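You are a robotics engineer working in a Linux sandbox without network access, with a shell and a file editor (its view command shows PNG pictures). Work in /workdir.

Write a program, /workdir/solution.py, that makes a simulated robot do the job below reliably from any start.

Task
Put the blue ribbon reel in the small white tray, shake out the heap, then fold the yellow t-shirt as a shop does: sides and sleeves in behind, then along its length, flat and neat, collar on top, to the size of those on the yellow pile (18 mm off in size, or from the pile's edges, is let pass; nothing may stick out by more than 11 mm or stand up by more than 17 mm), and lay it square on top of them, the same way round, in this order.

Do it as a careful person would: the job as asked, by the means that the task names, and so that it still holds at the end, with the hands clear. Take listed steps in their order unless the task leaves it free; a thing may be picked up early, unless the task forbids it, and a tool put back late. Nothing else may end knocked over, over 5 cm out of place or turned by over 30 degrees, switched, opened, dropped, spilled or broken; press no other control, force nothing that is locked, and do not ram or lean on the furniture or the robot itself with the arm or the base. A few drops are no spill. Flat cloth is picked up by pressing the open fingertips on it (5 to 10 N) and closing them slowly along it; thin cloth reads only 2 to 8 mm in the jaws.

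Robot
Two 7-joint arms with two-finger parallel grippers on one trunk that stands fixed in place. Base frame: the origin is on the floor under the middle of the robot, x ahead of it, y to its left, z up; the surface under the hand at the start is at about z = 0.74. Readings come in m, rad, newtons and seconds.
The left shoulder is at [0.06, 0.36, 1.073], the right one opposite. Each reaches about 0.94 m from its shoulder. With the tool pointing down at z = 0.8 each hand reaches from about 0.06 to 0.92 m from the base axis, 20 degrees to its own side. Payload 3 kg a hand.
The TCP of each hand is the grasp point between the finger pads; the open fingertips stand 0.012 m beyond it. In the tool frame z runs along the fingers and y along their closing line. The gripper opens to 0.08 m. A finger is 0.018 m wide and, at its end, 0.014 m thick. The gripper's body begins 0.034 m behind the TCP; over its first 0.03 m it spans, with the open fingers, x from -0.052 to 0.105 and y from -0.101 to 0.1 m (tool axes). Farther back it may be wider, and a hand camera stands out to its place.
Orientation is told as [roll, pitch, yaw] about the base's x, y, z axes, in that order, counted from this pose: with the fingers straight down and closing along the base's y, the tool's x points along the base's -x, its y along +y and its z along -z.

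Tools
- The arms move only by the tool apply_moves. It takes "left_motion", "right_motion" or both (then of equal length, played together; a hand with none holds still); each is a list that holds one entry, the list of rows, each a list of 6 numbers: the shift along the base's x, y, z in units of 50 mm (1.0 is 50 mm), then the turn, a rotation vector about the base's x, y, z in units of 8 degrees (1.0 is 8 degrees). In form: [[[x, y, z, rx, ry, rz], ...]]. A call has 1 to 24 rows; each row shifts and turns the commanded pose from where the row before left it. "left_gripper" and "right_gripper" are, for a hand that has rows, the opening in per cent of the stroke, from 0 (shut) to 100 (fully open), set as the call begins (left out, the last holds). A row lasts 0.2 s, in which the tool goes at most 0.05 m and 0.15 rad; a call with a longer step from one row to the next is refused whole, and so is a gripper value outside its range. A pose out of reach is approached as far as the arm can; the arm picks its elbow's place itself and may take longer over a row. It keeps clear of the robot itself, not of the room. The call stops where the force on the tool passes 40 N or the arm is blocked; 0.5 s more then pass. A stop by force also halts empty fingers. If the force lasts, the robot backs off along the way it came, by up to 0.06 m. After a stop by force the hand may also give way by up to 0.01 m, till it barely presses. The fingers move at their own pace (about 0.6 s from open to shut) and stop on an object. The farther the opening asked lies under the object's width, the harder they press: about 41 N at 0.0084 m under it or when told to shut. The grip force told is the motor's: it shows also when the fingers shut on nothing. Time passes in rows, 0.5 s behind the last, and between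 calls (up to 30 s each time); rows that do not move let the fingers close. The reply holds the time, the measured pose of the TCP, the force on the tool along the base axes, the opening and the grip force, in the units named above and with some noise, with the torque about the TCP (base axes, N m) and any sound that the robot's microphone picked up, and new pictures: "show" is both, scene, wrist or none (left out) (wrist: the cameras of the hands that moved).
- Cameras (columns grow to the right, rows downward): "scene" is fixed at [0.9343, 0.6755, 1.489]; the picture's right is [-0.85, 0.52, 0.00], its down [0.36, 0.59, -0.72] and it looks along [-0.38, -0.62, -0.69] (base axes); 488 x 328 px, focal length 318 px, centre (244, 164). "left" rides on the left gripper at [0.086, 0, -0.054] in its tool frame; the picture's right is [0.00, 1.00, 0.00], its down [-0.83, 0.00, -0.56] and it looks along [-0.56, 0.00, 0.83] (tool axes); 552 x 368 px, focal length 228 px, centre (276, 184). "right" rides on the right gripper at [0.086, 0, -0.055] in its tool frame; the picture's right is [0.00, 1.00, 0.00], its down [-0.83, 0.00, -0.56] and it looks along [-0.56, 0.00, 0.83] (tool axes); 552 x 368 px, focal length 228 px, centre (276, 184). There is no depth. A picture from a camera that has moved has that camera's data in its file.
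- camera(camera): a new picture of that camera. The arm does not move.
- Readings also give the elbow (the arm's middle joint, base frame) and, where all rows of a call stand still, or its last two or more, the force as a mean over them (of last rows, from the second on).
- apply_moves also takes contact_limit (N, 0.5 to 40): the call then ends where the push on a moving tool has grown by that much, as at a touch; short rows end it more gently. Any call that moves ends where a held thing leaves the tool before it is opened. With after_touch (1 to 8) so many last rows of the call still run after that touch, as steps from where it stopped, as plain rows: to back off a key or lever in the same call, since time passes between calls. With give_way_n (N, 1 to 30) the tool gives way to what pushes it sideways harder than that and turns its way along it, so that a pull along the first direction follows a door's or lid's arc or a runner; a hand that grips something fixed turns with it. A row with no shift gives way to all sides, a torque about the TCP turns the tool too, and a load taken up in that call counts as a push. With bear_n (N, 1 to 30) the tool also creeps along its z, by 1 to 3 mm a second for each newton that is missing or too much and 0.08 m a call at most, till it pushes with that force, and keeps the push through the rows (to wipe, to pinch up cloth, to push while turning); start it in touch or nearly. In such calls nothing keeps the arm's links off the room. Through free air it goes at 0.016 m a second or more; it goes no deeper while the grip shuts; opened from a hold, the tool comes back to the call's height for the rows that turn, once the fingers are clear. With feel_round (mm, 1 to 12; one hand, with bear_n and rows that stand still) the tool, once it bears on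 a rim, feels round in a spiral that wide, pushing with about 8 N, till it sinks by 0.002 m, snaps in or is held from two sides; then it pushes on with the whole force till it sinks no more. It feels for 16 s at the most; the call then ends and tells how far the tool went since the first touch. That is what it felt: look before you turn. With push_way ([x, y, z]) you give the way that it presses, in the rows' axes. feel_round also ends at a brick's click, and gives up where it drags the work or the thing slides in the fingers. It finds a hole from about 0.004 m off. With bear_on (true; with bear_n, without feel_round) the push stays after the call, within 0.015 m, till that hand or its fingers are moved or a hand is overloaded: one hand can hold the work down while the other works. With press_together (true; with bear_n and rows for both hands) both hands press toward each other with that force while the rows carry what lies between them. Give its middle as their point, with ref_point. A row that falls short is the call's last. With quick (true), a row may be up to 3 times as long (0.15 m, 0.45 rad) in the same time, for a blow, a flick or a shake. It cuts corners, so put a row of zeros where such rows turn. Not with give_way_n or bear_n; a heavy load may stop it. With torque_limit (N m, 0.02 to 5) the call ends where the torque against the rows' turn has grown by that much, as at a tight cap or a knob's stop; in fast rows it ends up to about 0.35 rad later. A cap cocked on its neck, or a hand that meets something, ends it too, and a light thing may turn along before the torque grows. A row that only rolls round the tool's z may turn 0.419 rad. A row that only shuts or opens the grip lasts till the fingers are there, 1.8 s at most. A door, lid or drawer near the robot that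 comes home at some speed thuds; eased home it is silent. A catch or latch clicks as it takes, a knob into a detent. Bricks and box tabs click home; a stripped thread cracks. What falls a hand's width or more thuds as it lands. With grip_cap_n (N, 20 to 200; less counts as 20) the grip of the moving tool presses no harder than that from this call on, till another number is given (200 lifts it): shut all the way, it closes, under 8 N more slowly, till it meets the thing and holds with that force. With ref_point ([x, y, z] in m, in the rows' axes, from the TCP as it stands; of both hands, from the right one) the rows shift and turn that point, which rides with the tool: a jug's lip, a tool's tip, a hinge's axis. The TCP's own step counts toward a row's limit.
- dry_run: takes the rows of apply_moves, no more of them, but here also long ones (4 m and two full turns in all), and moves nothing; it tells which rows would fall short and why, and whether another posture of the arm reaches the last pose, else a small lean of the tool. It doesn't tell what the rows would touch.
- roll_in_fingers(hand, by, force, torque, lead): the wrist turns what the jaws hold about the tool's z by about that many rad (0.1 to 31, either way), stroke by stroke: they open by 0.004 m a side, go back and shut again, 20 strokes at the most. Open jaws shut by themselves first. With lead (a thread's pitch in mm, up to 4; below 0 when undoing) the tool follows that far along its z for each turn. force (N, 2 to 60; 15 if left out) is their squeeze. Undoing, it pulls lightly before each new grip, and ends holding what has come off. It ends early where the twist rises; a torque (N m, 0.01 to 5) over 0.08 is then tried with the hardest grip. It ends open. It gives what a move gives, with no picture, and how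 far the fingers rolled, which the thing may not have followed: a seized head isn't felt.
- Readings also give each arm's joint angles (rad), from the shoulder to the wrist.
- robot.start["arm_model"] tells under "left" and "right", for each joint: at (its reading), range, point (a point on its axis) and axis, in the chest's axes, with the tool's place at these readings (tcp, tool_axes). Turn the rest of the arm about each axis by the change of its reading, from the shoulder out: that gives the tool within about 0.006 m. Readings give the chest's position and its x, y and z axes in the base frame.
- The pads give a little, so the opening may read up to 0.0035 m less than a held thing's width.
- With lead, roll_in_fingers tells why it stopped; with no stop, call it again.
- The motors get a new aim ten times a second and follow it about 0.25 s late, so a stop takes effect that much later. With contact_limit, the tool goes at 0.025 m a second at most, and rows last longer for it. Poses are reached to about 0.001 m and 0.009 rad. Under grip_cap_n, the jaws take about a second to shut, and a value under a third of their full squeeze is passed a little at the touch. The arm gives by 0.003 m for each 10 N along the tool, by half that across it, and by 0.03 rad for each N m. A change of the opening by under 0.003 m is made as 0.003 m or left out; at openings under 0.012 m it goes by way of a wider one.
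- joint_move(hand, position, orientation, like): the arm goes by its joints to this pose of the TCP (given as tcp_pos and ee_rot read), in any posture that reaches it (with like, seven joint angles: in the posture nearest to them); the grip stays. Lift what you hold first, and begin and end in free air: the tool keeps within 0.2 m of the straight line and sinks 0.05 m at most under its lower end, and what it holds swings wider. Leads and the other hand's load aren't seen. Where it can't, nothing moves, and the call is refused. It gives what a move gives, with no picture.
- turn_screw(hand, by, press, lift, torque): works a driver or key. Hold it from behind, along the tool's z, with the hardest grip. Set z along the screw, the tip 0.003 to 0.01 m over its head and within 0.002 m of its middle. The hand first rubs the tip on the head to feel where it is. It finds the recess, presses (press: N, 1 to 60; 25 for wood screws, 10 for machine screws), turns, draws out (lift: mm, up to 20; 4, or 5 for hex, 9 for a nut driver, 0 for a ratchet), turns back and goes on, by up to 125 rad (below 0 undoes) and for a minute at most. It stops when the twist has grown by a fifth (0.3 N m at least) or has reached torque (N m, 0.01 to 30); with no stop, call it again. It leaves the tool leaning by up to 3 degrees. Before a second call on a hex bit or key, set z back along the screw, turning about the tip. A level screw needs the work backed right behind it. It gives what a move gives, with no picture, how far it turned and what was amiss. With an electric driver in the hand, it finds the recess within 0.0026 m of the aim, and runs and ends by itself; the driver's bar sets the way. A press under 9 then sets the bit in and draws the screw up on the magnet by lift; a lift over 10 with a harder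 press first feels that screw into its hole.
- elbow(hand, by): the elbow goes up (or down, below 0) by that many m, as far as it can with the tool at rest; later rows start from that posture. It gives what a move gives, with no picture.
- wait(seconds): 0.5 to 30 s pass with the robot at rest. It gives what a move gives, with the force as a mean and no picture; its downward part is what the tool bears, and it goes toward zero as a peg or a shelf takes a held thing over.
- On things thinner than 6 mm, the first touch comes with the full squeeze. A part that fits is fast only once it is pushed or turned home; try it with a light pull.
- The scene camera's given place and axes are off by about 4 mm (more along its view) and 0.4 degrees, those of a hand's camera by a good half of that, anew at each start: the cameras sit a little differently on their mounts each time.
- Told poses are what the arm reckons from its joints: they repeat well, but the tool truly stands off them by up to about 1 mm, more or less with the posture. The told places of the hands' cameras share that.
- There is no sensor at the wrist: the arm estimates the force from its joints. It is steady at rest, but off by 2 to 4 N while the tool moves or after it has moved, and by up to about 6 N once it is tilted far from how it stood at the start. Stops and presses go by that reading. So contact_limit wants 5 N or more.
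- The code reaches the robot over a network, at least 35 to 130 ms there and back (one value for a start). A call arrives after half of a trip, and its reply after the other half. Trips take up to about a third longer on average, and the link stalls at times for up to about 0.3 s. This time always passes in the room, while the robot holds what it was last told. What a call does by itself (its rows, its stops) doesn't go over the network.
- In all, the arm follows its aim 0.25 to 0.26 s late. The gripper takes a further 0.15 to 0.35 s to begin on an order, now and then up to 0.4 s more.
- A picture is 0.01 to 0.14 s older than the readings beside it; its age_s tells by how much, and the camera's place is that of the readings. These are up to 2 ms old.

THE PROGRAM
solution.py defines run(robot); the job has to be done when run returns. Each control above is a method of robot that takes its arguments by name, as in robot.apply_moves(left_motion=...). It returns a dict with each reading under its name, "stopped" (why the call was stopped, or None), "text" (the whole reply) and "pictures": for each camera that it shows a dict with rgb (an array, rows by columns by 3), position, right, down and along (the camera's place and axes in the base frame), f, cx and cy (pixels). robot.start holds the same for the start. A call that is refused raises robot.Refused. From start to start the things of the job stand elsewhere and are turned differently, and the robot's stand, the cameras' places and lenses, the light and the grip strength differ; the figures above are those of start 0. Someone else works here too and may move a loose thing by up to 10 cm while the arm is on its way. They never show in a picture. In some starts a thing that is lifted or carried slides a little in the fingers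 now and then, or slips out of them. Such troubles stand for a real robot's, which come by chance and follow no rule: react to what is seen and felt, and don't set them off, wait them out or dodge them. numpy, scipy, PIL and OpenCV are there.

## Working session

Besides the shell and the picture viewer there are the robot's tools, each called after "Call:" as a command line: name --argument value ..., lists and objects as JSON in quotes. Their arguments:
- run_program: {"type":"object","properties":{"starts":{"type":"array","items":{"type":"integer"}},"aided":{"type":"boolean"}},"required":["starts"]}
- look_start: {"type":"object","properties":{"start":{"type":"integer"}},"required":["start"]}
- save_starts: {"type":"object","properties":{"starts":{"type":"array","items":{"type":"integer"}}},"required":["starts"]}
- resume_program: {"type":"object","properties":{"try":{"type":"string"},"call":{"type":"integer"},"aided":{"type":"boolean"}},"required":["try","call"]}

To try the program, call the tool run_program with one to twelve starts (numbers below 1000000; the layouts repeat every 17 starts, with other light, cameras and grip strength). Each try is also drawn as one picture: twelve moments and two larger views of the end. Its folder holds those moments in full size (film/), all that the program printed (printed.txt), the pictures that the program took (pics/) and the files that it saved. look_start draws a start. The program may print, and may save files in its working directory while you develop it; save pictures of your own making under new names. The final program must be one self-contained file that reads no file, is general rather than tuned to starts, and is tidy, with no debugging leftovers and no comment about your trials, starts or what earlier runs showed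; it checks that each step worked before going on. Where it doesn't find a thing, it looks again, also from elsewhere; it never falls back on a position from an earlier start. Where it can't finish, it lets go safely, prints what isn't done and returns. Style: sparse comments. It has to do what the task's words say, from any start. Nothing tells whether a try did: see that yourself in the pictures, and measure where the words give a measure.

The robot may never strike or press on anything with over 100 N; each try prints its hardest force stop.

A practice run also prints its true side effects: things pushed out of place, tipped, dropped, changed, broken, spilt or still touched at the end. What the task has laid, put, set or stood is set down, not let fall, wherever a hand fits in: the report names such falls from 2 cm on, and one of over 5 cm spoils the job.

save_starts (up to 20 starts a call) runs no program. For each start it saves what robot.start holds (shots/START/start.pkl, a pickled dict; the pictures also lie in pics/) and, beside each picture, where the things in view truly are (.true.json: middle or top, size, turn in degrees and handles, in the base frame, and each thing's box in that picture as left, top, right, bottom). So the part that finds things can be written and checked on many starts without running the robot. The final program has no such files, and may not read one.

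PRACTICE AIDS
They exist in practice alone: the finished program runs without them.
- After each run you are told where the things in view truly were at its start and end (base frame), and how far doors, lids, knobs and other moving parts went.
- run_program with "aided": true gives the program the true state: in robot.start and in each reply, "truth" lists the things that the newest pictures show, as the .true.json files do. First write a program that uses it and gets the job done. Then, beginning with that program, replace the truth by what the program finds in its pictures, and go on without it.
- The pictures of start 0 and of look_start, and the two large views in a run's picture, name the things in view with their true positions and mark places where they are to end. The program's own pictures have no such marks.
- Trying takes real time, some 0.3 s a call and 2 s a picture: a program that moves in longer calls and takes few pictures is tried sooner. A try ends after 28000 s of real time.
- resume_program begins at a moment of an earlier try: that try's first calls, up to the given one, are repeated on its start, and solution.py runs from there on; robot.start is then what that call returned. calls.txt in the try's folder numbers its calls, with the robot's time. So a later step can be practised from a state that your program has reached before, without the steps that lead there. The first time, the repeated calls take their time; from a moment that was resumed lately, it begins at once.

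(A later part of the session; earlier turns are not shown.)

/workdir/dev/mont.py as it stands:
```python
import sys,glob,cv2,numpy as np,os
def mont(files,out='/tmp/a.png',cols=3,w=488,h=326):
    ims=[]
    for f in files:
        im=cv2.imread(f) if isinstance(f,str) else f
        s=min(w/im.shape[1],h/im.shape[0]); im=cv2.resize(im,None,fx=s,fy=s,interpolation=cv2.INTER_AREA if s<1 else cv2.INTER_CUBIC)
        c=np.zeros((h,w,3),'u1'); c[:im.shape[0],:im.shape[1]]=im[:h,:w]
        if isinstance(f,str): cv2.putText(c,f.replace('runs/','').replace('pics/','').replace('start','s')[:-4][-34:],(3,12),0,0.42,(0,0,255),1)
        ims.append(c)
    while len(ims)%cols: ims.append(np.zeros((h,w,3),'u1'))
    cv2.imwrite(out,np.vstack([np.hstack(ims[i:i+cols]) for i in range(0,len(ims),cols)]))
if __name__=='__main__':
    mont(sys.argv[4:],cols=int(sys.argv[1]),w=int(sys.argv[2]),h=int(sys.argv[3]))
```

View /tmp/a.png

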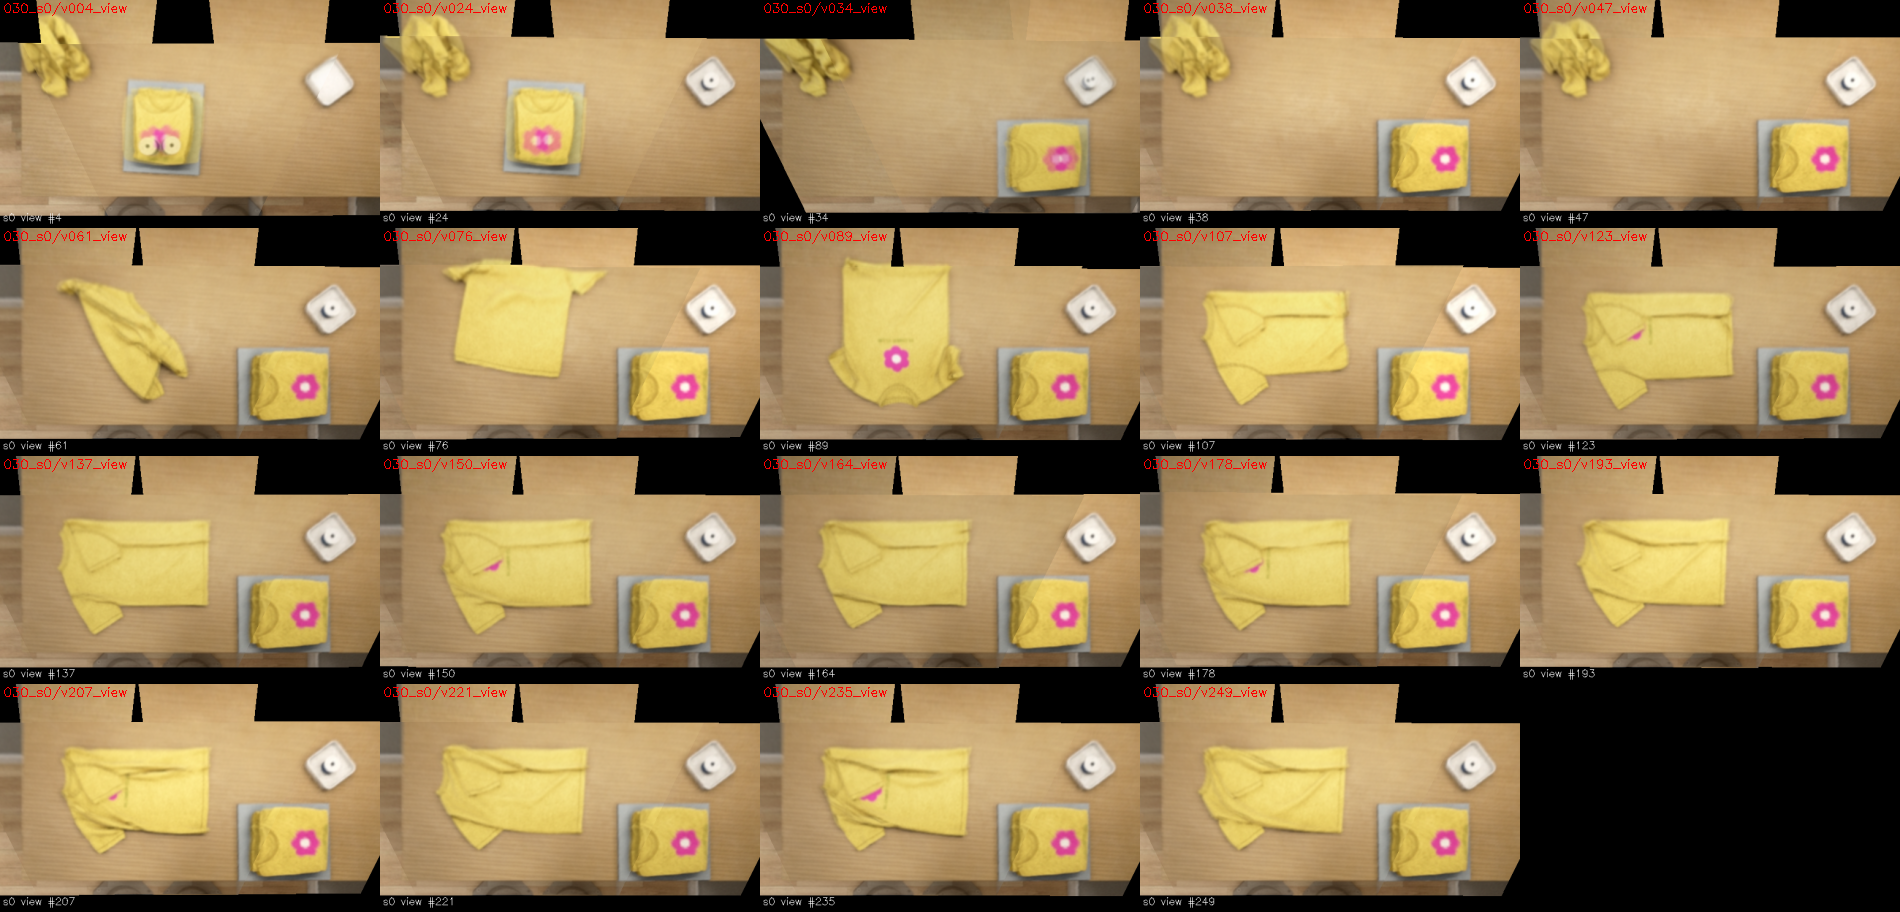

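```bash
cd /workdir && grep -v '^  #' runs/030_start12/log.txt | grep -v 'TRUE\|^= pile' | cut -c1-220 | head -90; python3 dev/mont.py 5 380 228 runs/030_start12/v*.png; sed -n '/> lift_by_tip/,/> let_go/p' runs/030_start0/log.txt | head -24 | cut -c1-260
```

```text
> survey real 2
= seen_in [0.544, 0.076, 0.789]
= seen_in [0.544, 0.076, 0.789]
> pick [0.544, 0.076, 0.789] 0 real 21
= seen_in [0.546, 0.076, 0.789]
= seen_in [0.546, 0.078, 0.789]
> put 0 real 41
> make_room real 78
> lift_by_tip left mask(0.030) real 87
Trying the heap again: a pinch came up empty
> lift_by_tip left mask(0.030) real 200
Trying the heap again: a pinch came up empty
> lift_by_tip left mask(0.031) real 318
Trying the heap again: a pinch came up empty
> lift_by_tip left mask(0.031) real 399
Trying the heap again: a pinch came up empty
> bring Box([0.54, -0.33],90.0,[0.3, 0.25]) 0.020 6 real 467
> slide Box([0.54, -0.159],90.0,[0.3, 0.25]) Box([0.54, -0.33],90.0,[0.3, 0.25]) real 467
Trying the mat again: a move was stopped: stopped in row 8 (left hand): the force on the tool passed its limit at 40 N (the readings are from after the stop); the commanded pose is now the measured one
> look_at_pile [0.54, -0.33] real 561
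> slide Box([0.54, -0.282],90.0,[0.3, 0.25]) Box([0.54, -0.33],90.0,[0.3, 0.25]) real 588
> look_at_pile [0.54, -0.33] real 652
> work_on mask(0.041) mask(0.002) real 669
> spread_by_tips mask(0.041) real 669
> lift_by_tip left mask(0.041) real 669
Shaking the shirt out again: the left hand did not arrive
> let_go real 677
> work_on mask(0.041) mask(0.001) real 685
> spread_by_tips mask(0.041) real 685
> lift_by_tip left mask(0.041) real 685
Shaking the shirt out again: the left hand did not arrive
> let_go real 693
> work_on mask(0.041) mask(0.001) real 700
> spread_by_tips mask(0.041) real 700
> lift_by_tip left mask(0.041) real 700
Shaking the shirt out again: the left hand did not arrive
> let_go real 709
> work_on mask(0.041) mask(0.001) real 720
> spread_by_tips mask(0.041) real 720
> lift_by_tip left mask(0.041) real 720
Shaking the shirt out again: the left hand did not arrive
> let_go real 733
> work_on mask(0.041) mask(0.001) real 747
> spread_by_tips mask(0.041) real 747
> lift_by_tip left mask(0.041) real 747
Shaking the shirt out again: the left hand did not arrive
> let_go real 761
> work_on mask(0.041) mask(0.001) real 778
> spread_by_tips mask(0.041) real 778
> lift_by_tip left mask(0.041) real 778
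Shaking the shirt out again: the left hand did not arrive
> let_go real 795
> work_on mask(0.041) mask(0.002) real 810
> spread_by_tips mask(0.041) real 810
> lift_by_tip left mask(0.041) real 810
Shaking the shirt out again: the left hand did not arrive
> let_go real 823
> work_on mask(0.041) mask(0.001) real 835
> spread_by_tips mask(0.041) real 835
> lift_by_tip left mask(0.041) real 835
Shaking the shirt out again: the left hand did not arrive
> let_go real 848
> work_on mask(0.041) mask(0.001) real 861
> spread_by_tips mask(0.041) real 861
> lift_by_tip left mask(0.041) real 861
Shaking the shirt out again: the left hand did not arrive
> let_go real 880
> work_on mask(0.041) mask(0.002) real 896
> spread_by_tips mask(0.041) real 896
> lift_by_tip left mask(0.041) real 896
Shaking the shirt out again: the left hand did not arrive
> let_go real 908
> work_on mask(0.041) mask(0.002) real 921
> spread_by_tips mask(0.041) real 921
> lift_by_tip left mask(0.041) real 921
Shaking the shirt out again: the left hand did not arrive
> let_go real 939
> work_on mask(0.041) mask(0.001) real 954
> spread_by_tips mask(0.041) real 954
> lift_by_tip left mask(0.041) real 954
Shaking the shirt out again: the left hand did not arrive
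> let_go real 971
> work_on mask(0.041) mask(0.001) real 982
> spread_by_tips mask(0.041) real 982
> lift_by_tip left mask(0.041) real 982
Shaking the shirt out again: the left hand did not arrive
> let_go real 997
> work_on mask(0.041) mask(0.002) real 1012
> spread_by_tips mask(0.041) real 1012
> lift_by_tip left mask(0.041) real 1012
> lift_by_tip left mask(0.039) real 136
  #39 t=67.7  r [0.44, -0.497, 1.08] [0, 0, 0] F[1.0, -0.5, 0.5] g0.0797  
  #40 t=71.7 left_gr=70.0 l [0.83, 0.368, 0.783] [0, -2, 1] F[-0.1, -0.2, -0.7] g0.0561  
  #41 t=74.5 bear_n=7 l [0.831, 0.368, 0.752] [0, -2, 1] F[-2.6, 0.5, 4.8] g0.0561  
  #42 t=75.5 bear_n=7 left_gr=0.0 l [0.831, 0.367, 0.753] [0, -2, 1] F[0.6, -1.1, 0.8] g0.0499 stopped in row 1 (left hand): the force on the tool passed its limit at 40 N (the readings are from after the stop); the commanded pose is now the measured one stops
Shaking the shirt out again: a pinch came up empty
> let_go real 183
> lift_by_tip left mask(0.037) real 227
  #48 t=87.0  r [0.44, -0.498, 1.08] [0, 0, 0] F[0.2, -0.1, 0.2] g0.0797  stops so far: 1, the hardest at 40 N
  #49 t=90.5 left_gr=70.0 l [0.647, 0.404, 0.782] [0, 0, 4] F[0.1, 1.0, 0.6] g0.0555  stops so far: 1, the hardest at 40 N
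  #50 t=93.3 bear_n=7 l [0.646, 0.405, 0.759] [0, 0, 4] F[-0.1, 0.3, 1.6] g0.0555  stops so far: 1, the hardest at 40 N
  #51 t=94.5 bear_n=7 l [0.647, 0.405, 0.756] [0, 0, 4] F[-0.7, -0.3, 4.4] g0.0555  stops so far: 1, the hardest at 40 N
  #52 t=100.7 bear_n=7 left_gr=0.0 l [0.648, 0.405, 0.756] [0, 0, 4] F[1.6, -0.4, 6.9] g0.0065  stops so far: 1, the hardest at 40 N
  #53 t=104.5  l [0.494, 0.382, 1.375] [0, 1, -20] F[1.2, 0.8, -1.3] g0.0065  stops so far: 1, the hardest at 40 N
  #54 t=108.3 quick=True l [0.495, 0.381, 1.376] [0, 1, -20] F[0.5, 0.1, -0.7] g0.0065  stops so far: 1, the hardest at 40 N
> trail left real 391
  #55 t=111.1  l [0.336, -0.09, 1.33] [0, 0, -38] F[-0.2, 1.5, -1.7] g0.0062  stops so far: 1, the hardest at 40 N
  #56 t=116.5  l [0.736, 0.37, 0.776] [0, 0, -38] F[-0.1, 0.3, -0.6] g0.0062  stops so far: 1, the hardest at 40 N
  #57 t=118.5 left_gr=70.0 l [0.736, 0.37, 0.775] [0, 0, -38] F[-0.2, 1.0, -0.1] g0.0558  stops so far: 1, the hardest at 40 N
  #58 t=119.7 left_gr=100.0 l [0.736, 0.37, 0.879] [0, 0, -38] F[0.9, 1.2, -1.1] g0.0797  stops so far: 1, the hardest at 40 N
  #59 t=122.3 left_gr=100.0 right_g=100.0 l [0.466, 0.35, 1.221] [0, 10, 0] F[0.5, 0.9, -1.0] g0.0797 r [0.466, -0.049, 1.22] [0, 10, 0] F[1.3, -0.9, -0.7] g0.0797  stops so far: 1, the hardest at 40 N
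TRUE  yellow t-shirt {'own_corners': [[0.4, 0.062, 0.743], [0.621, 0.15, 0.742], [0.728, 0.374, 0.751], [0.469, -0.013, 0.745]], 'neck': [0.681, 0.135, 0.742], 'lies_open': 0.41, 'top_z': 0.801, 'centre': [0.593, 0.184, 0.757], 'corners': [[0.383, 0.113, 0.767
= pile True Box([0.423, -0.324],91.1,[0.3, 0.25]) Box([0.423, -0.322],91.1,[0.24, 0.206]) near/left 0.29600000000000004 0.532
> work_on mask(0.071) mask(0.000) real 504
```

View /tmp/a.png

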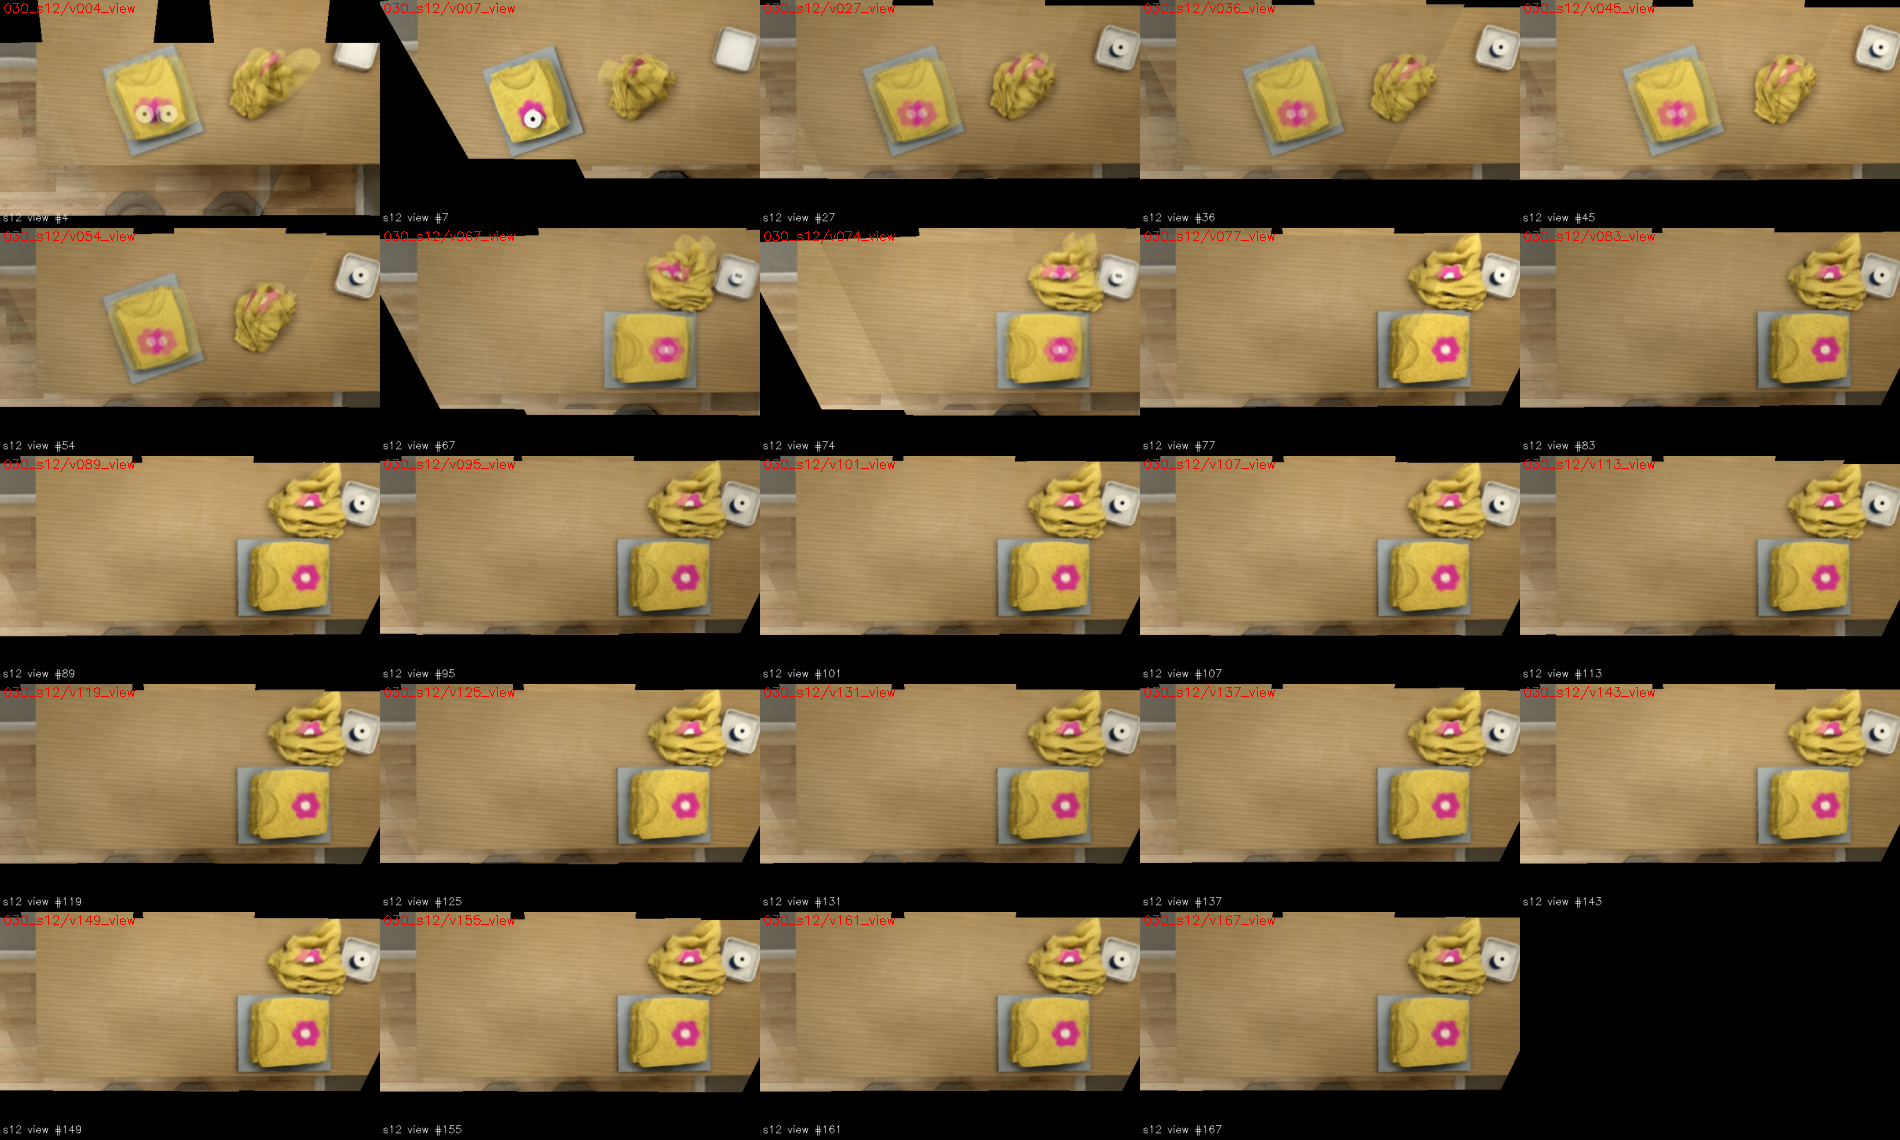

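```bash
cd /workdir && sed -n '/> make_room/,/> work_on/p' runs/030_start12/log.txt | grep -v 'TRUE\|^= pile' | cut -c1-230; grep -n 'bear_n' runs/030_start0/log.txt | cut -c1-200 | sed -n 6,24p
```

```text
> make_room real 78
  #25 t=39.1 left_gr=100.0 right_g=100.0 l [0.569, 0.35, 1.22] [0, 10, 0] F[1.5, -1.0, 2.0] g0.0800 r [0.57, -0.15, 1.22] [0, 10, 0] F[0.7, -1.0, 1.6] g0.0798  
> lift_by_tip left mask(0.030) real 87
  #28 t=43.2  r [0.441, -0.5, 1.08] [0, 0, 0] F[0.6, -0.4, -0.9] g0.0798  
  #29 t=47.1 left_gr=70.0 l [0.604, -0.174, 0.782] [0, 0, -44] F[2.2, -1.5, 1.2] g0.0560  
  #30 t=49.9 bear_n=7 l [0.604, -0.173, 0.767] [0, 0, -44] F[1.1, -0.7, 3.2] g0.0560  
  #31 t=53.7 bear_n=7 left_gr=0.0 l [0.605, -0.173, 0.758] [0, 0, -44] F[1.2, -0.3, 7.2] g0.0000  
Trying the heap again: a pinch came up empty
  #32 t=56.6 left_gr=70.0 l [0.605, -0.173, 0.759] [0, 0, -44] F[1.7, -0.4, 1.5] g0.0557  
  #33 t=57.8 left_gr=100.0 l [0.604, -0.173, 0.875] [0, 0, -44] F[1.4, 0.3, 2.0] g0.0795  
  #34 t=61.9 left_gr=100.0 right_g=100.0 l [0.57, 0.351, 1.222] [0, 10, 0] F[1.1, -0.2, 1.5] g0.0795 r [0.569, -0.151, 1.22] [0, 10, 0] F[-0.4, -0.8, 0.0] g0.0798  
> lift_by_tip left mask(0.030) real 200
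  #37 t=65.9  r [0.441, -0.498, 1.08] [0, 0, 0] F[0.4, -1.7, -0.3] g0.0798  
  #38 t=69.9 left_gr=70.0 l [0.601, -0.175, 0.782] [0, 0, -45] F[1.4, 1.0, 1.8] g0.0557  
  #39 t=72.7 bear_n=7 l [0.601, -0.175, 0.767] [0, 0, -45] F[1.3, -0.4, 2.5] g0.0557  
  #40 t=77.1 bear_n=7 left_gr=0.0 l [0.602, -0.175, 0.755] [0, 0, -45] F[0.6, 0.7, 7.0] g0.0000  
Trying the heap again: a pinch came up empty
  #41 t=79.6 left_gr=70.0 l [0.602, -0.175, 0.755] [0, 0, -45] F[3.1, -0.5, 2.5] g0.0554  
  #42 t=81.0 left_gr=100.0 l [0.601, -0.174, 0.876] [0, 0, -45] F[1.6, -0.2, 0.9] g0.0800  
  #43 t=85.1 left_gr=100.0 right_g=100.0 l [0.571, 0.348, 1.219] [0, 10, 0] F[2.1, 1.4, 1.8] g0.0800 r [0.569, -0.15, 1.22] [0, 10, 0] F[-0.1, -1.5, -0.7] g0.0798  
> lift_by_tip left mask(0.031) real 318
  #46 t=88.5  r [0.44, -0.501, 1.08] [0, 0, 0] F[1.3, 0.2, 0.7] g0.0798  
  #47 t=93.1 left_gr=70.0 l [0.582, -0.189, 0.783] [0, 0, -46] F[0.8, 0.2, 3.1] g0.0560  
  #48 t=95.8 bear_n=7 l [0.582, -0.188, 0.772] [0, 0, -46] F[1.5, 0.1, 3.0] g0.0560  
  #49 t=98.0 bear_n=7 left_gr=0.0 l [0.582, -0.188, 0.768] [0, 0, -46] F[1.5, 0.0, 2.2] g0.0000  
Trying the heap again: a pinch came up empty
  #50 t=100.0 left_gr=70.0 l [0.582, -0.188, 0.768] [0, 0, -46] F[1.4, 0.0, 2.3] g0.0560  
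  #51 t=101.2 left_gr=100.0 l [0.582, -0.188, 0.88] [0, 0, -46] F[0.2, 0.0, 1.6] g0.0800  
  #52 t=105.3 left_gr=100.0 right_g=100.0 l [0.571, 0.348, 1.22] [0, 10, 0] F[1.4, -0.9, 2.7] g0.0800 r [0.57, -0.151, 1.22] [0, 10, 0] F[0.7, -1.1, -1.0] g0.0798  
> lift_by_tip left mask(0.031) real 399
  #55 t=109.3  r [0.44, -0.5, 1.079] [0, 0, 0] F[1.3, -2.7, -0.4] g0.0798  
  #56 t=113.8 left_gr=70.0 l [0.583, -0.188, 0.782] [0, 0, -46] F[0.6, -0.7, 1.8] g0.0560  
  #57 t=116.6 bear_n=7 l [0.584, -0.188, 0.768] [0, 0, -46] F[0.3, -0.6, 2.4] g0.0560  
  #58 t=118.6 bear_n=7 left_gr=0.0 l [0.584, -0.188, 0.762] [0, 0, -46] F[0.0, 0.5, 2.1] g0.0000  
Trying the heap again: a pinch came up empty
  #59 t=120.6 left_gr=70.0 l [0.583, -0.189, 0.762] [0, 0, -46] F[-0.5, 0.9, 2.1] g0.0560  
> bring Box([0.54, -0.33],90.0,[0.3, 0.25]) 0.020 6 real 467
> slide Box([0.54, -0.159],90.0,[0.3, 0.25]) Box([0.54, -0.33],90.0,[0.3, 0.25]) real 467
  #60 t=124.5 left_gr=35.0 right_g=35.0 l [0.717, 0.276, 0.781] [0, -11, -116] F[0.7, -0.6, 1.3] g0.0281 r [0.505, -0.077, 0.78] [0, -11, 64] F[1.1, -1.6, -0.1] g0.0284  
  #61 t=125.7  l [0.716, 0.275, 0.755] [0, -11, -116] F[2.3, -0.1, 3.0] g0.0281 r [0.505, -0.079, 0.754] [0, -11, 64] F[-1.0, -1.7, 0.0] g0.0284  
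  #62 t=131.4  l [0.416, -0.006, 0.755] [0, -11, -45] F[2.7, 5.5, 4.8] g0.0290 r [0.664, -0.308, 0.755] [0, -11, 135] F[2.2, -4.8, -0.6] g0.0278  
  #63 t=133.5  l [0.414, -0.136, 0.754] [0, -11, -45] F[2.6, -1.2, 2.1] g0.0281 r [0.665, -0.44, 0.754] [0, -11, 135] F[1.3, -2.9, 0.9] g0.0275 stopped in row 8 (left hand): the force on the tool passed its limit at 40 N (the read
Trying the mat again: a move was stopped: stopped in row 8 (left hand): the force on the tool passed its limit at 40 N (the readings are from after the stop); the commanded pose is now the measured one
> look_at_pile [0.54, -0.33] real 561
  #64 t=134.8 left_gr=100.0 right_g=100.0 l [0.414, -0.134, 0.88] [0, -10, -45] F[0.5, 1.3, 1.9] g0.0798 r [0.664, -0.437, 0.882] [0, -10, 135] F[1.5, -2.5, -0.5] g0.0800  stops so far: 1, the hardest at 40 N
  #65 t=139.0 left_gr=100.0 right_g=100.0 l [0.54, -0.089, 1.22] [-2, 8, 0] F[1.0, -0.4, 0.9] g0.0798 r [0.54, -0.41, 1.22] [0, 10, 0] F[0.6, -1.2, -0.2] g0.0800  stops so far: 1, the hardest at 40 N
> slide Box([0.54, -0.282],90.0,[0.3, 0.25]) Box([0.54, -0.33],90.0,[0.3, 0.25]) real 588
  #68 t=144.7 left_gr=35.0 right_g=35.0 l [0.409, -0.124, 0.781] [0, -11, -45] F[1.4, -1.5, 2.2] g0.0284 r [0.676, -0.438, 0.78] [0, -11, 135] F[0.2, -1.5, 0.2] g0.0278  stops so far: 1, the hardest at 40 N
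  #69 t=145.9  l [0.409, -0.125, 0.755] [0, -11, -45] F[-0.2, -0.9, 1.9] g0.0284 r [0.676, -0.44, 0.759] [0, -11, 135] F[-0.7, -1.0, 8.6] g0.0275  stops so far: 1, the hardest at 40 N
  #70 t=147.6  l [0.415, -0.178, 0.754] [0, -11, -45] F[-0.5, 4.6, 1.0] g0.0290 r [0.666, -0.478, 0.758] [-1, -11, 135] F[3.3, 1.5, 12.0] g0.0287  stops so far: 1, the hardest at 40 N
  #71 t=149.2  l [0.388, -0.155, 0.905] [0, -11, -45] F[2.8, -1.7, 1.2] g0.0284 r [0.688, -0.509, 0.898] [1, -11, 135] F[0.5, -2.4, -1.7] g0.0278  stops so far: 1, the hardest at 40 N
> look_at_pile [0.54, -0.33] real 652
  #72 t=153.5 left_gr=100.0 right_g=100.0 l [0.539, -0.089, 1.221] [-2, 8, 0] F[-0.1, -0.8, 2.0] g0.0800 r [0.54, -0.41, 1.221] [0, 10, 0] F[-0.2, -1.9, -1.9] g0.0795  stops so far: 1, the hardest at 40 N
  #75 t=157.0 left_gr=100.0 right_g=100.0 l [0.571, 0.35, 1.219] [0, 10, 0] F[2.0, -0.9, 1.2] g0.0800 r [0.57, -0.049, 1.219] [0, 10, 0] F[0.2, -2.1, 0.7] g0.0795  stops so far: 1, the hardest at 40 N
> work_on mask(0.041) mask(0.002) real 669
82:  #64 t=131.6 bear_n=7 l [0.746, 0.374, 0.754] [0, 0, -127] F[-1.8, 1.3, 3.3] g0.0397 r [0.475, 0.007, 0.754] [0, 0, 53] F[-1.6, -1.8, 6.3] g0.0397  stops so far: 1, the hardest at 40 N
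83:  #65 t=137.8 bear_n=7 left_gr=0.0 right_g=0.0 l [0.747, 0.374, 0.754] [0, 0, -127] F[1.3, -1.1, 7.1] g0.0065 r [0.475, 0.007, 0.754] [0, 0, 53] F[0.9, -1.9, 8.2] g0.0043  stops so far: 1, the hard
101:  #79 t=171.0 bear_n=7 l [0.525, 0.335, 0.754] [0, 0, -99] F[-1.9, 1.7, 5.2] g0.0397 r [0.474, 0.031, 0.754] [-1, 0, 80] F[-1.1, -0.2, 4.9] g0.0400  stops so far: 1, the hardest at 40 N
102:  #80 t=177.2 bear_n=7 left_gr=0.0 right_g=0.0 l [0.525, 0.335, 0.754] [0, 0, -99] F[1.0, 0.9, 6.8] g0.0028 r [0.475, 0.032, 0.754] [-1, 0, 80] F[-0.5, 0.1, 5.8] g0.0043  stops so far: 1, the hard
119:  #93 t=210.8 bear_n=7 l [0.398, 0.052, 0.755] [0, 0, 1] F[-0.8, 1.6, 5.9] g0.0400 r [0.796, 0.057, 0.758] [0, 34, -179] F[-3.6, -0.1, 4.2] g0.0400  stops so far: 1, the hardest at 40 N
120:  #94 t=217.0 bear_n=7 left_gr=0.0 right_g=0.0 l [0.398, 0.051, 0.755] [0, 0, 1] F[2.2, 1.4, 6.9] g0.0043 r [0.797, 0.058, 0.758] [0, 34, -179] F[-2.6, 0.9, 7.4] g0.0047  stops so far: 1, the hard
140:  #110 t=249.9 bear_n=7 l [0.534, 0.348, 0.755] [0, 0, -88] F[-0.2, 1.3, 3.9] g0.0400 r [0.548, -0.054, 0.756] [0, 0, 92] F[-0.1, -0.6, 7.0] g0.0400  stops so far: 1, the hardest at 40 N
141:  #111 t=256.1 bear_n=7 left_gr=0.0 right_g=0.0 l [0.534, 0.348, 0.755] [0, 0, -88] F[-0.3, -1.0, 6.8] g0.0037 r [0.549, -0.054, 0.756] [0, 0, 92] F[0.4, -0.4, 6.9] g0.0034  stops so far: 1, the h
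160:  #126 t=285.1 bear_n=7 l [0.515, 0.35, 0.755] [0, 0, -89] F[0.7, 1.7, 5.5] g0.0397 r [0.525, -0.072, 0.755] [0, 0, 92] F[-0.4, -0.2, 6.8] g0.0400  stops so far: 1, the hardest at 40 N
161:  #127 t=286.9 bear_n=7 left_gr=0.0 right_g=0.0 l [0.516, 0.35, 0.755] [0, 0, -89] F[1.7, 1.2, 5.2] g0.0034 r [0.526, -0.072, 0.755] [0, 0, 92] F[-0.1, -0.2, 7.5] g0.0034  stops so far: 1, the har
178:  #140 t=314.1 bear_n=7 l [0.525, 0.369, 0.754] [0, 0, -90] F[-2.1, 0.6, 8.5] g0.0394 r [0.521, -0.058, 0.755] [0, 0, 89] F[0.1, -1.2, 5.6] g0.0400  stops so far: 1, the hardest at 40 N
179:  #141 t=320.3 bear_n=7 left_gr=0.0 right_g=0.0 l [0.525, 0.369, 0.754] [0, 0, -90] F[-0.9, 0.1, 7.3] g0.0037 r [0.522, -0.057, 0.755] [0, 0, 89] F[1.6, -0.2, 6.8] g0.0043  stops so far: 1, the ha
195:  #153 t=350.0 bear_n=7 l [0.525, 0.356, 0.755] [0, 0, -90] F[-0.2, 0.7, 3.2] g0.0397 r [0.521, -0.066, 0.755] [0, 0, 90] F[-0.7, -2.3, 6.5] g0.0400  stops so far: 1, the hardest at 40 N
196:  #154 t=356.1 bear_n=7 left_gr=0.0 right_g=0.0 l [0.525, 0.356, 0.755] [0, 0, -91] F[-0.5, 1.4, 7.3] g0.0043 r [0.521, -0.066, 0.755] [0, 0, 90] F[-0.4, -1.1, 7.0] g0.0034  stops so far: 1, the h
213:  #167 t=385.6 bear_n=7 l [0.532, 0.366, 0.755] [0, 0, -91] F[0.9, 0.8, 5.5] g0.0400 r [0.522, -0.056, 0.755] [0, 0, 89] F[-2.2, -0.9, 9.3] g0.0400  stops so far: 1, the hardest at 40 N
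214:  #168 t=387.4 bear_n=7 left_gr=0.0 right_g=0.0 l [0.532, 0.366, 0.755] [0, 0, -91] F[0.2, -0.6, 7.2] g0.0031 r [0.523, -0.056, 0.755] [0, 0, 89] F[1.8, 0.7, 5.7] g0.0034  stops so far: 1, the har
231:  #181 t=415.1 bear_n=7 l [0.532, 0.357, 0.758] [0, 0, -91] F[0.1, -0.6, 0.9] g0.0400 r [0.523, -0.064, 0.755] [0, 0, 89] F[-2.5, -2.6, 9.1] g0.0400  stops so far: 1, the hardest at 40 N
232:  #182 t=416.3 bear_n=7 l [0.532, 0.356, 0.755] [0, 0, -91] F[0.6, -0.4, 3.2] g0.0400 r [0.522, -0.064, 0.755] [0, 0, 89] F[-0.6, -0.6, 5.8] g0.0400  stops so far: 1, the hardest at 40 N
233:  #183 t=422.4 bear_n=7 left_gr=0.0 right_g=0.0 l [0.533, 0.356, 0.755] [0, 0, -91] F[0.5, 0.0, 6.2] g0.0047 r [0.523, -0.064, 0.755] [0, 0, 88] F[1.4, -1.4, 7.0] g0.0037  stops so far: 1, the har
```

```bash
cd /workdir && grep -h 'bear_n' runs/01[345]*/log.txt | cut -c1-200 | head -60; grep -n "def lift_by_tip" -A22 dev/old/src_v1/*.py | cut -c1-170; grep -n "def pinch" -A22 dev/old/src_v1/*.py | cut -c1-170
```

```text
  #30 t=38.6 {'bear_n': 7} l [0.647, 0.4, 0.756] [0, 0, 4] F[-1.8, 0.5, 6.3] g0.0561  
  #31 t=39.8 {'bear_n': 7, 'left_gripper': 0.0} l [0.647, 0.401, 0.756] [0, 0, 4] F[-0.4, 2.0, 6.4] g0.0050  
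  #36 t=53.5 {'bear_n': 4} r [0.523, -0.091, 0.764] [0, -12, 87] F[0.8, -0.8, 0.0] g0.0800  
  #30 t=38.6 {'bear_n': 7} l [0.616, 0.152, 0.756] [1, 0, -21] F[-0.3, -0.3, 5.1] g0.0561  
  #31 t=44.2 {'bear_n': 7, 'left_gripper': 0.0} l [0.617, 0.153, 0.756] [0, 0, -21] F[-1.6, 0.4, 7.2] g0.0075  
  #36 t=58.4 {'bear_n': 4} r [0.472, -0.041, 0.763] [0, 12, 108] F[0.3, -1.0, -0.6] g0.0801  
  #30 t=46.0 {'bear_n': 7} l [0.453, -0.127, 0.762] [0, 0, -51] F[-0.2, -0.3, 1.7] g0.0560  
  #31 t=48.4 {'bear_n': 7, 'left_gripper': 0.0} l [0.453, -0.128, 0.759] [0, 0, -51] F[-1.8, -1.0, 6.9] g0.0056  
  #36 t=65.2 {'bear_n': 4} r [0.465, -0.054, 0.763] [0, -12, 86] F[1.3, -0.7, 0.7] g0.0795  
  #29 t=40.5 {'bear_n': 7} l [0.699, 0.304, 0.756] [0, 0, -5] F[-2.0, -0.1, 7.0] g0.0560  
  #30 t=43.2 {'bear_n': 7, 'left_gripper': 0.0} l [0.7, 0.304, 0.757] [0, 0, -5] F[0.5, -0.3, 5.8] g0.0065  
  #29 t=37.1 {'bear_n': 7} l [0.704, 0.347, 0.757] [0, 0, -2] F[0.8, 0.4, 2.5] g0.0560  
  #30 t=39.3 {'bear_n': 7, 'left_gripper': 0.0} l [0.704, 0.347, 0.756] [0, 0, -1] F[0.5, 1.4, 6.6] g0.0060  
  #48 t=88.5 {'bear_n': 7} l [0.735, 0.151, 0.759] [0, 0, -122] F[-0.4, -0.5, 2.1] g0.0440 r [0.5, -0.224, 0.755] [0, 0, 58] F[0.0, -0.4, 3.8] g0.0440  
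  #49 t=94.1 {'bear_n': 7, 'left_gripper': 0.0, 'right_gripper': 0.0} l [0.736, 0.15, 0.756] [0, 0, -122] F[-1.0, 0.3, 7.6] g0.0060 r [0.5, -0.223, 0.755] [0, 0, 58] F[-1.2, -0.6, 7.0] g0.0068  
  #29 t=40.1 {'bear_n': 7} l [0.616, 0.153, 0.756] [0, 0, -20] F[-1.2, 0.2, 5.4] g0.0561  
  #30 t=45.7 {'bear_n': 7, 'left_gripper': 0.0} l [0.616, 0.154, 0.756] [0, 0, -21] F[-1.9, 0.0, 6.7] g0.0075  
  #49 t=90.9 {'bear_n': 7} l [0.688, 0.262, 0.755] [0, 0, -129] F[-0.7, -0.9, 2.2] g0.0435 r [0.396, -0.104, 0.756] [0, 0, 52] F[1.3, -0.9, 2.8] g0.0441  
  #50 t=96.4 {'bear_n': 7, 'left_gripper': 0.0, 'right_gripper': 0.0} l [0.689, 0.262, 0.755] [0, 0, -129] F[0.1, -0.9, 7.1] g0.0075 r [0.397, -0.104, 0.755] [0, -1, 52] F[1.8, 0.3, 7.0] g0.0039  
  #65 t=131.4 {'bear_n': 7} l [0.475, -0.102, 0.755] [0, 0, -34] F[-2.3, 1.9, 8.8] g0.0435 r [0.74, -0.28, 0.754] [0, 0, 146] F[-0.6, -2.1, 6.3] g0.0438  
  #66 t=133.8 {'bear_n': 7, 'left_gripper': 0.0, 'right_gripper': 0.0} l [0.476, -0.102, 0.756] [0, 0, -34] F[0.3, 0.3, 7.2] g0.0048 r [0.74, -0.279, 0.754] [0, 0, 146] F[2.2, -0.5, 5.7] g0.0048  
  #81 t=168.3 {'bear_n': 7} l [0.733, 0.173, 0.756] [0, 0, -162] F[-2.1, -0.9, 6.4] g0.0441 r [0.312, 0.04, 0.755] [0, 0, 18] F[-0.2, -1.3, 3.9] g0.0441  
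  #82 t=173.9 {'bear_n': 7, 'left_gripper': 0.0, 'right_gripper': 0.0} l [0.734, 0.173, 0.756] [0, 0, -162] F[-0.7, -2.2, 6.8] g0.0069 r [0.312, 0.04, 0.755] [0, 0, 17] F[1.8, -1.4, 6.9] g0.0042  
  #33 t=43.6 {'bear_n': 7} l [0.454, -0.128, 0.765] [0, 0, -51] F[0.4, -0.6, 2.0] g0.0560  
  #34 t=45.8 {'bear_n': 7, 'left_gripper': 0.0} l [0.454, -0.129, 0.76] [0, 0, -51] F[-1.4, -1.3, 5.5] g0.0050  
  #53 t=96.8 {'bear_n': 7} l [0.682, 0.215, 0.755] [0, 0, -118] F[-0.8, 0.5, 5.3] g0.0438 r [0.472, -0.175, 0.765] [0, 0, 62] F[-0.8, 0.1, 1.1] g0.0435  
  #54 t=102.5 {'bear_n': 7, 'left_gripper': 0.0, 'right_gripper': 0.0} l [0.682, 0.214, 0.755] [0, 0, -118] F[2.1, 0.3, 6.5] g0.0070 r [0.472, -0.175, 0.755] [0, 0, 62] F[-2.3, -0.1, 8.5] g0.0018  
  #69 t=139.1 {'bear_n': 7} l [0.469, -0.137, 0.756] [0, 0, -36] F[-0.2, 1.5, 3.6] g0.0442 r [0.726, -0.322, 0.759] [0, 0, 144] F[0.5, -0.2, 0.7] g0.0438  
  #70 t=144.7 {'bear_n': 7, 'left_gripper': 0.0, 'right_gripper': 0.0} l [0.47, -0.138, 0.756] [0, 0, -35] F[0.9, 0.6, 6.8] g0.0066 r [0.726, -0.322, 0.757] [0, 0, 144] F[-1.3, -1.6, 7.1] g0.0030  
  #85 t=179.4 {'bear_n': 7} l [0.724, 0.126, 0.758] [0, 0, -164] F[0.5, -0.9, 2.1] g0.0442 r [0.321, 0.009, 0.757] [0, 0, 16] F[-0.4, 0.6, -0.4] g0.0440  
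  #86 t=185.1 {'bear_n': 7, 'left_gripper': 0.0, 'right_gripper': 0.0} l [0.725, 0.125, 0.756] [0, 0, -164] F[-0.6, -1.0, 7.7] g0.0050 r [0.322, 0.01, 0.755] [0, -1, 16] F[0.7, -2.1, 7.2] g0.0070  
dev/old/src_v1/a_motion.py:176:    def pinch(self, poses, opening, clear=0.012, force=7):
dev/old/src_v1/a_motion.py-177-        """Press the open fingertips on the cloth and close them along it."""
dev/old/src_v1/a_motion.py-178-        def above(point, rotation, height):
dev/old/src_v1/a_motion.py-179-            axis = rotation.apply(UP)
dev/old/src_v1/a_motion.py-180-            return at(point, TABLE + TIP) + axis * height / axis[2], rotation
dev/old/src_v1/a_motion.py-181-
dev/old/src_v1/a_motion.py-182-        self.move({hand: [above(*pose, 0.11), above(*pose, clear)]
dev/old/src_v1/a_motion.py-183-                   for hand, pose in poses.items()}, opening)
dev/old/src_v1/a_motion.py-184-        self.play({hand: [STILL] * int(1 + clear / 0.003) for hand in poses}, bear_n=force)
dev/old/src_v1/a_motion.py-185-        if any(self.state[hand + "_ft_force"][2] < 2 for hand in poses):
dev/old/src_v1/a_motion.py-186-            self.play({hand: [STILL] * 3 for hand in poses}, bear_n=force)
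dev/old/src_v1/a_motion.py-187-        self.grip(poses, 0, bear_n=force)
dev/old/src_v1/a_motion.py-188-        if not self.holding(poses):
dev/old/src_v1/a_motion.py-189-            raise Trouble("a pinch came up empty")
dev/old/src_v1/a_motion.py-190-
dev/old/src_v1/a_motion.py-191-    def holding(self, hands):
dev/old/src_v1/a_motion.py-192-        return all(0.0008 < self.gap(hand) < 0.04 for hand in hands)
dev/old/src_v1/a_motion.py-193-
dev/old/src_v1/a_motion.py-194-    def shake(self, hands, times=2):
dev/old/src_v1/a_motion.py-195-        swing = np.array([0.05, 0, 0.075, 0, 0, 0])
dev/old/src_v1/a_motion.py-196-        rows = [-swing, STILL, swing, STILL] * times + [STILL] * 2
dev/old/src_v1/a_motion.py-197-        self.play({hand: rows for hand in hands}, quick=True)
--
dev/old/src_v1/d_job.py:212:    def pinch_pair(self, first, second, opening):
dev/old/src_v1/d_job.py-213-        """Pinch two points, each with the hand that suits it, closing across the line between them."""
dev/old/src_v1/d_job.py-214-        choices = []
dev/old/src_v1/d_job.py-215-        for spots in ((first, second), (second, first)):
dev/old/src_v1/d_job.py-216-            angle = wrap(bearing(spots[0] - spots[1]) - 90)
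dev/old/src_v1/d_job.py-217-            poses = {hand: level(hand, at(spot, TABLE + TIP), angle - 90 * SIDE[hand])
dev/old/src_v1/d_job.py-218-                     for hand, spot in zip(HANDS, spots)}
dev/old/src_v1/d_job.py-219-            worst = max(strain(hand, *pose) for hand, pose in poses.items())
dev/old/src_v1/d_job.py-220-            if abs(angle) < 115:
dev/old/src_v1/d_job.py-221-                choices.append((max(worst, 0.95) + abs(angle) / 2000, angle, poses))
dev/old/src_v1/d_job.py-222-        _, angle, poses = min(choices, key=lambda choice: choice[0])
dev/old/src_v1/d_job.py-223-        self.arms.move({hand: [(at(point, 0.98), rotation)] for hand, (point, rotation) in poses.items()}, opening)
dev/old/src_v1/d_job.py-224-        self.arms.pinch(poses, opening, clear=0.02)
dev/old/src_v1/d_job.py-225-        return poses
dev/old/src_v1/d_job.py-226-
dev/old/src_v1/d_job.py-227-    def pair(self, middle, width, angle=0.0):
dev/old/src_v1/d_job.py-228-        return {hand: reaching(hand, middle + at(heading(angle + 90), 0) * SIDE[hand] * width / 2,
dev/old/src_v1/d_job.py-229-                               angle - 90 * SIDE[hand]) for hand in HANDS}
dev/old/src_v1/d_job.py-230-
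dev/old/src_v1/d_job.py-231-    def move_pair(self, stations, step=0.047):
dev/old/src_v1/d_job.py-232-        self.arms.move({hand: [station[hand] for station in stations] for hand in HANDS}, step=step)
dev/old/src_v1/d_job.py-233-        if not self.arms.holding(HANDS):
dev/old/src_v1/d_job.py-234-            raise Trouble("the shirt slipped out of a hand")
```

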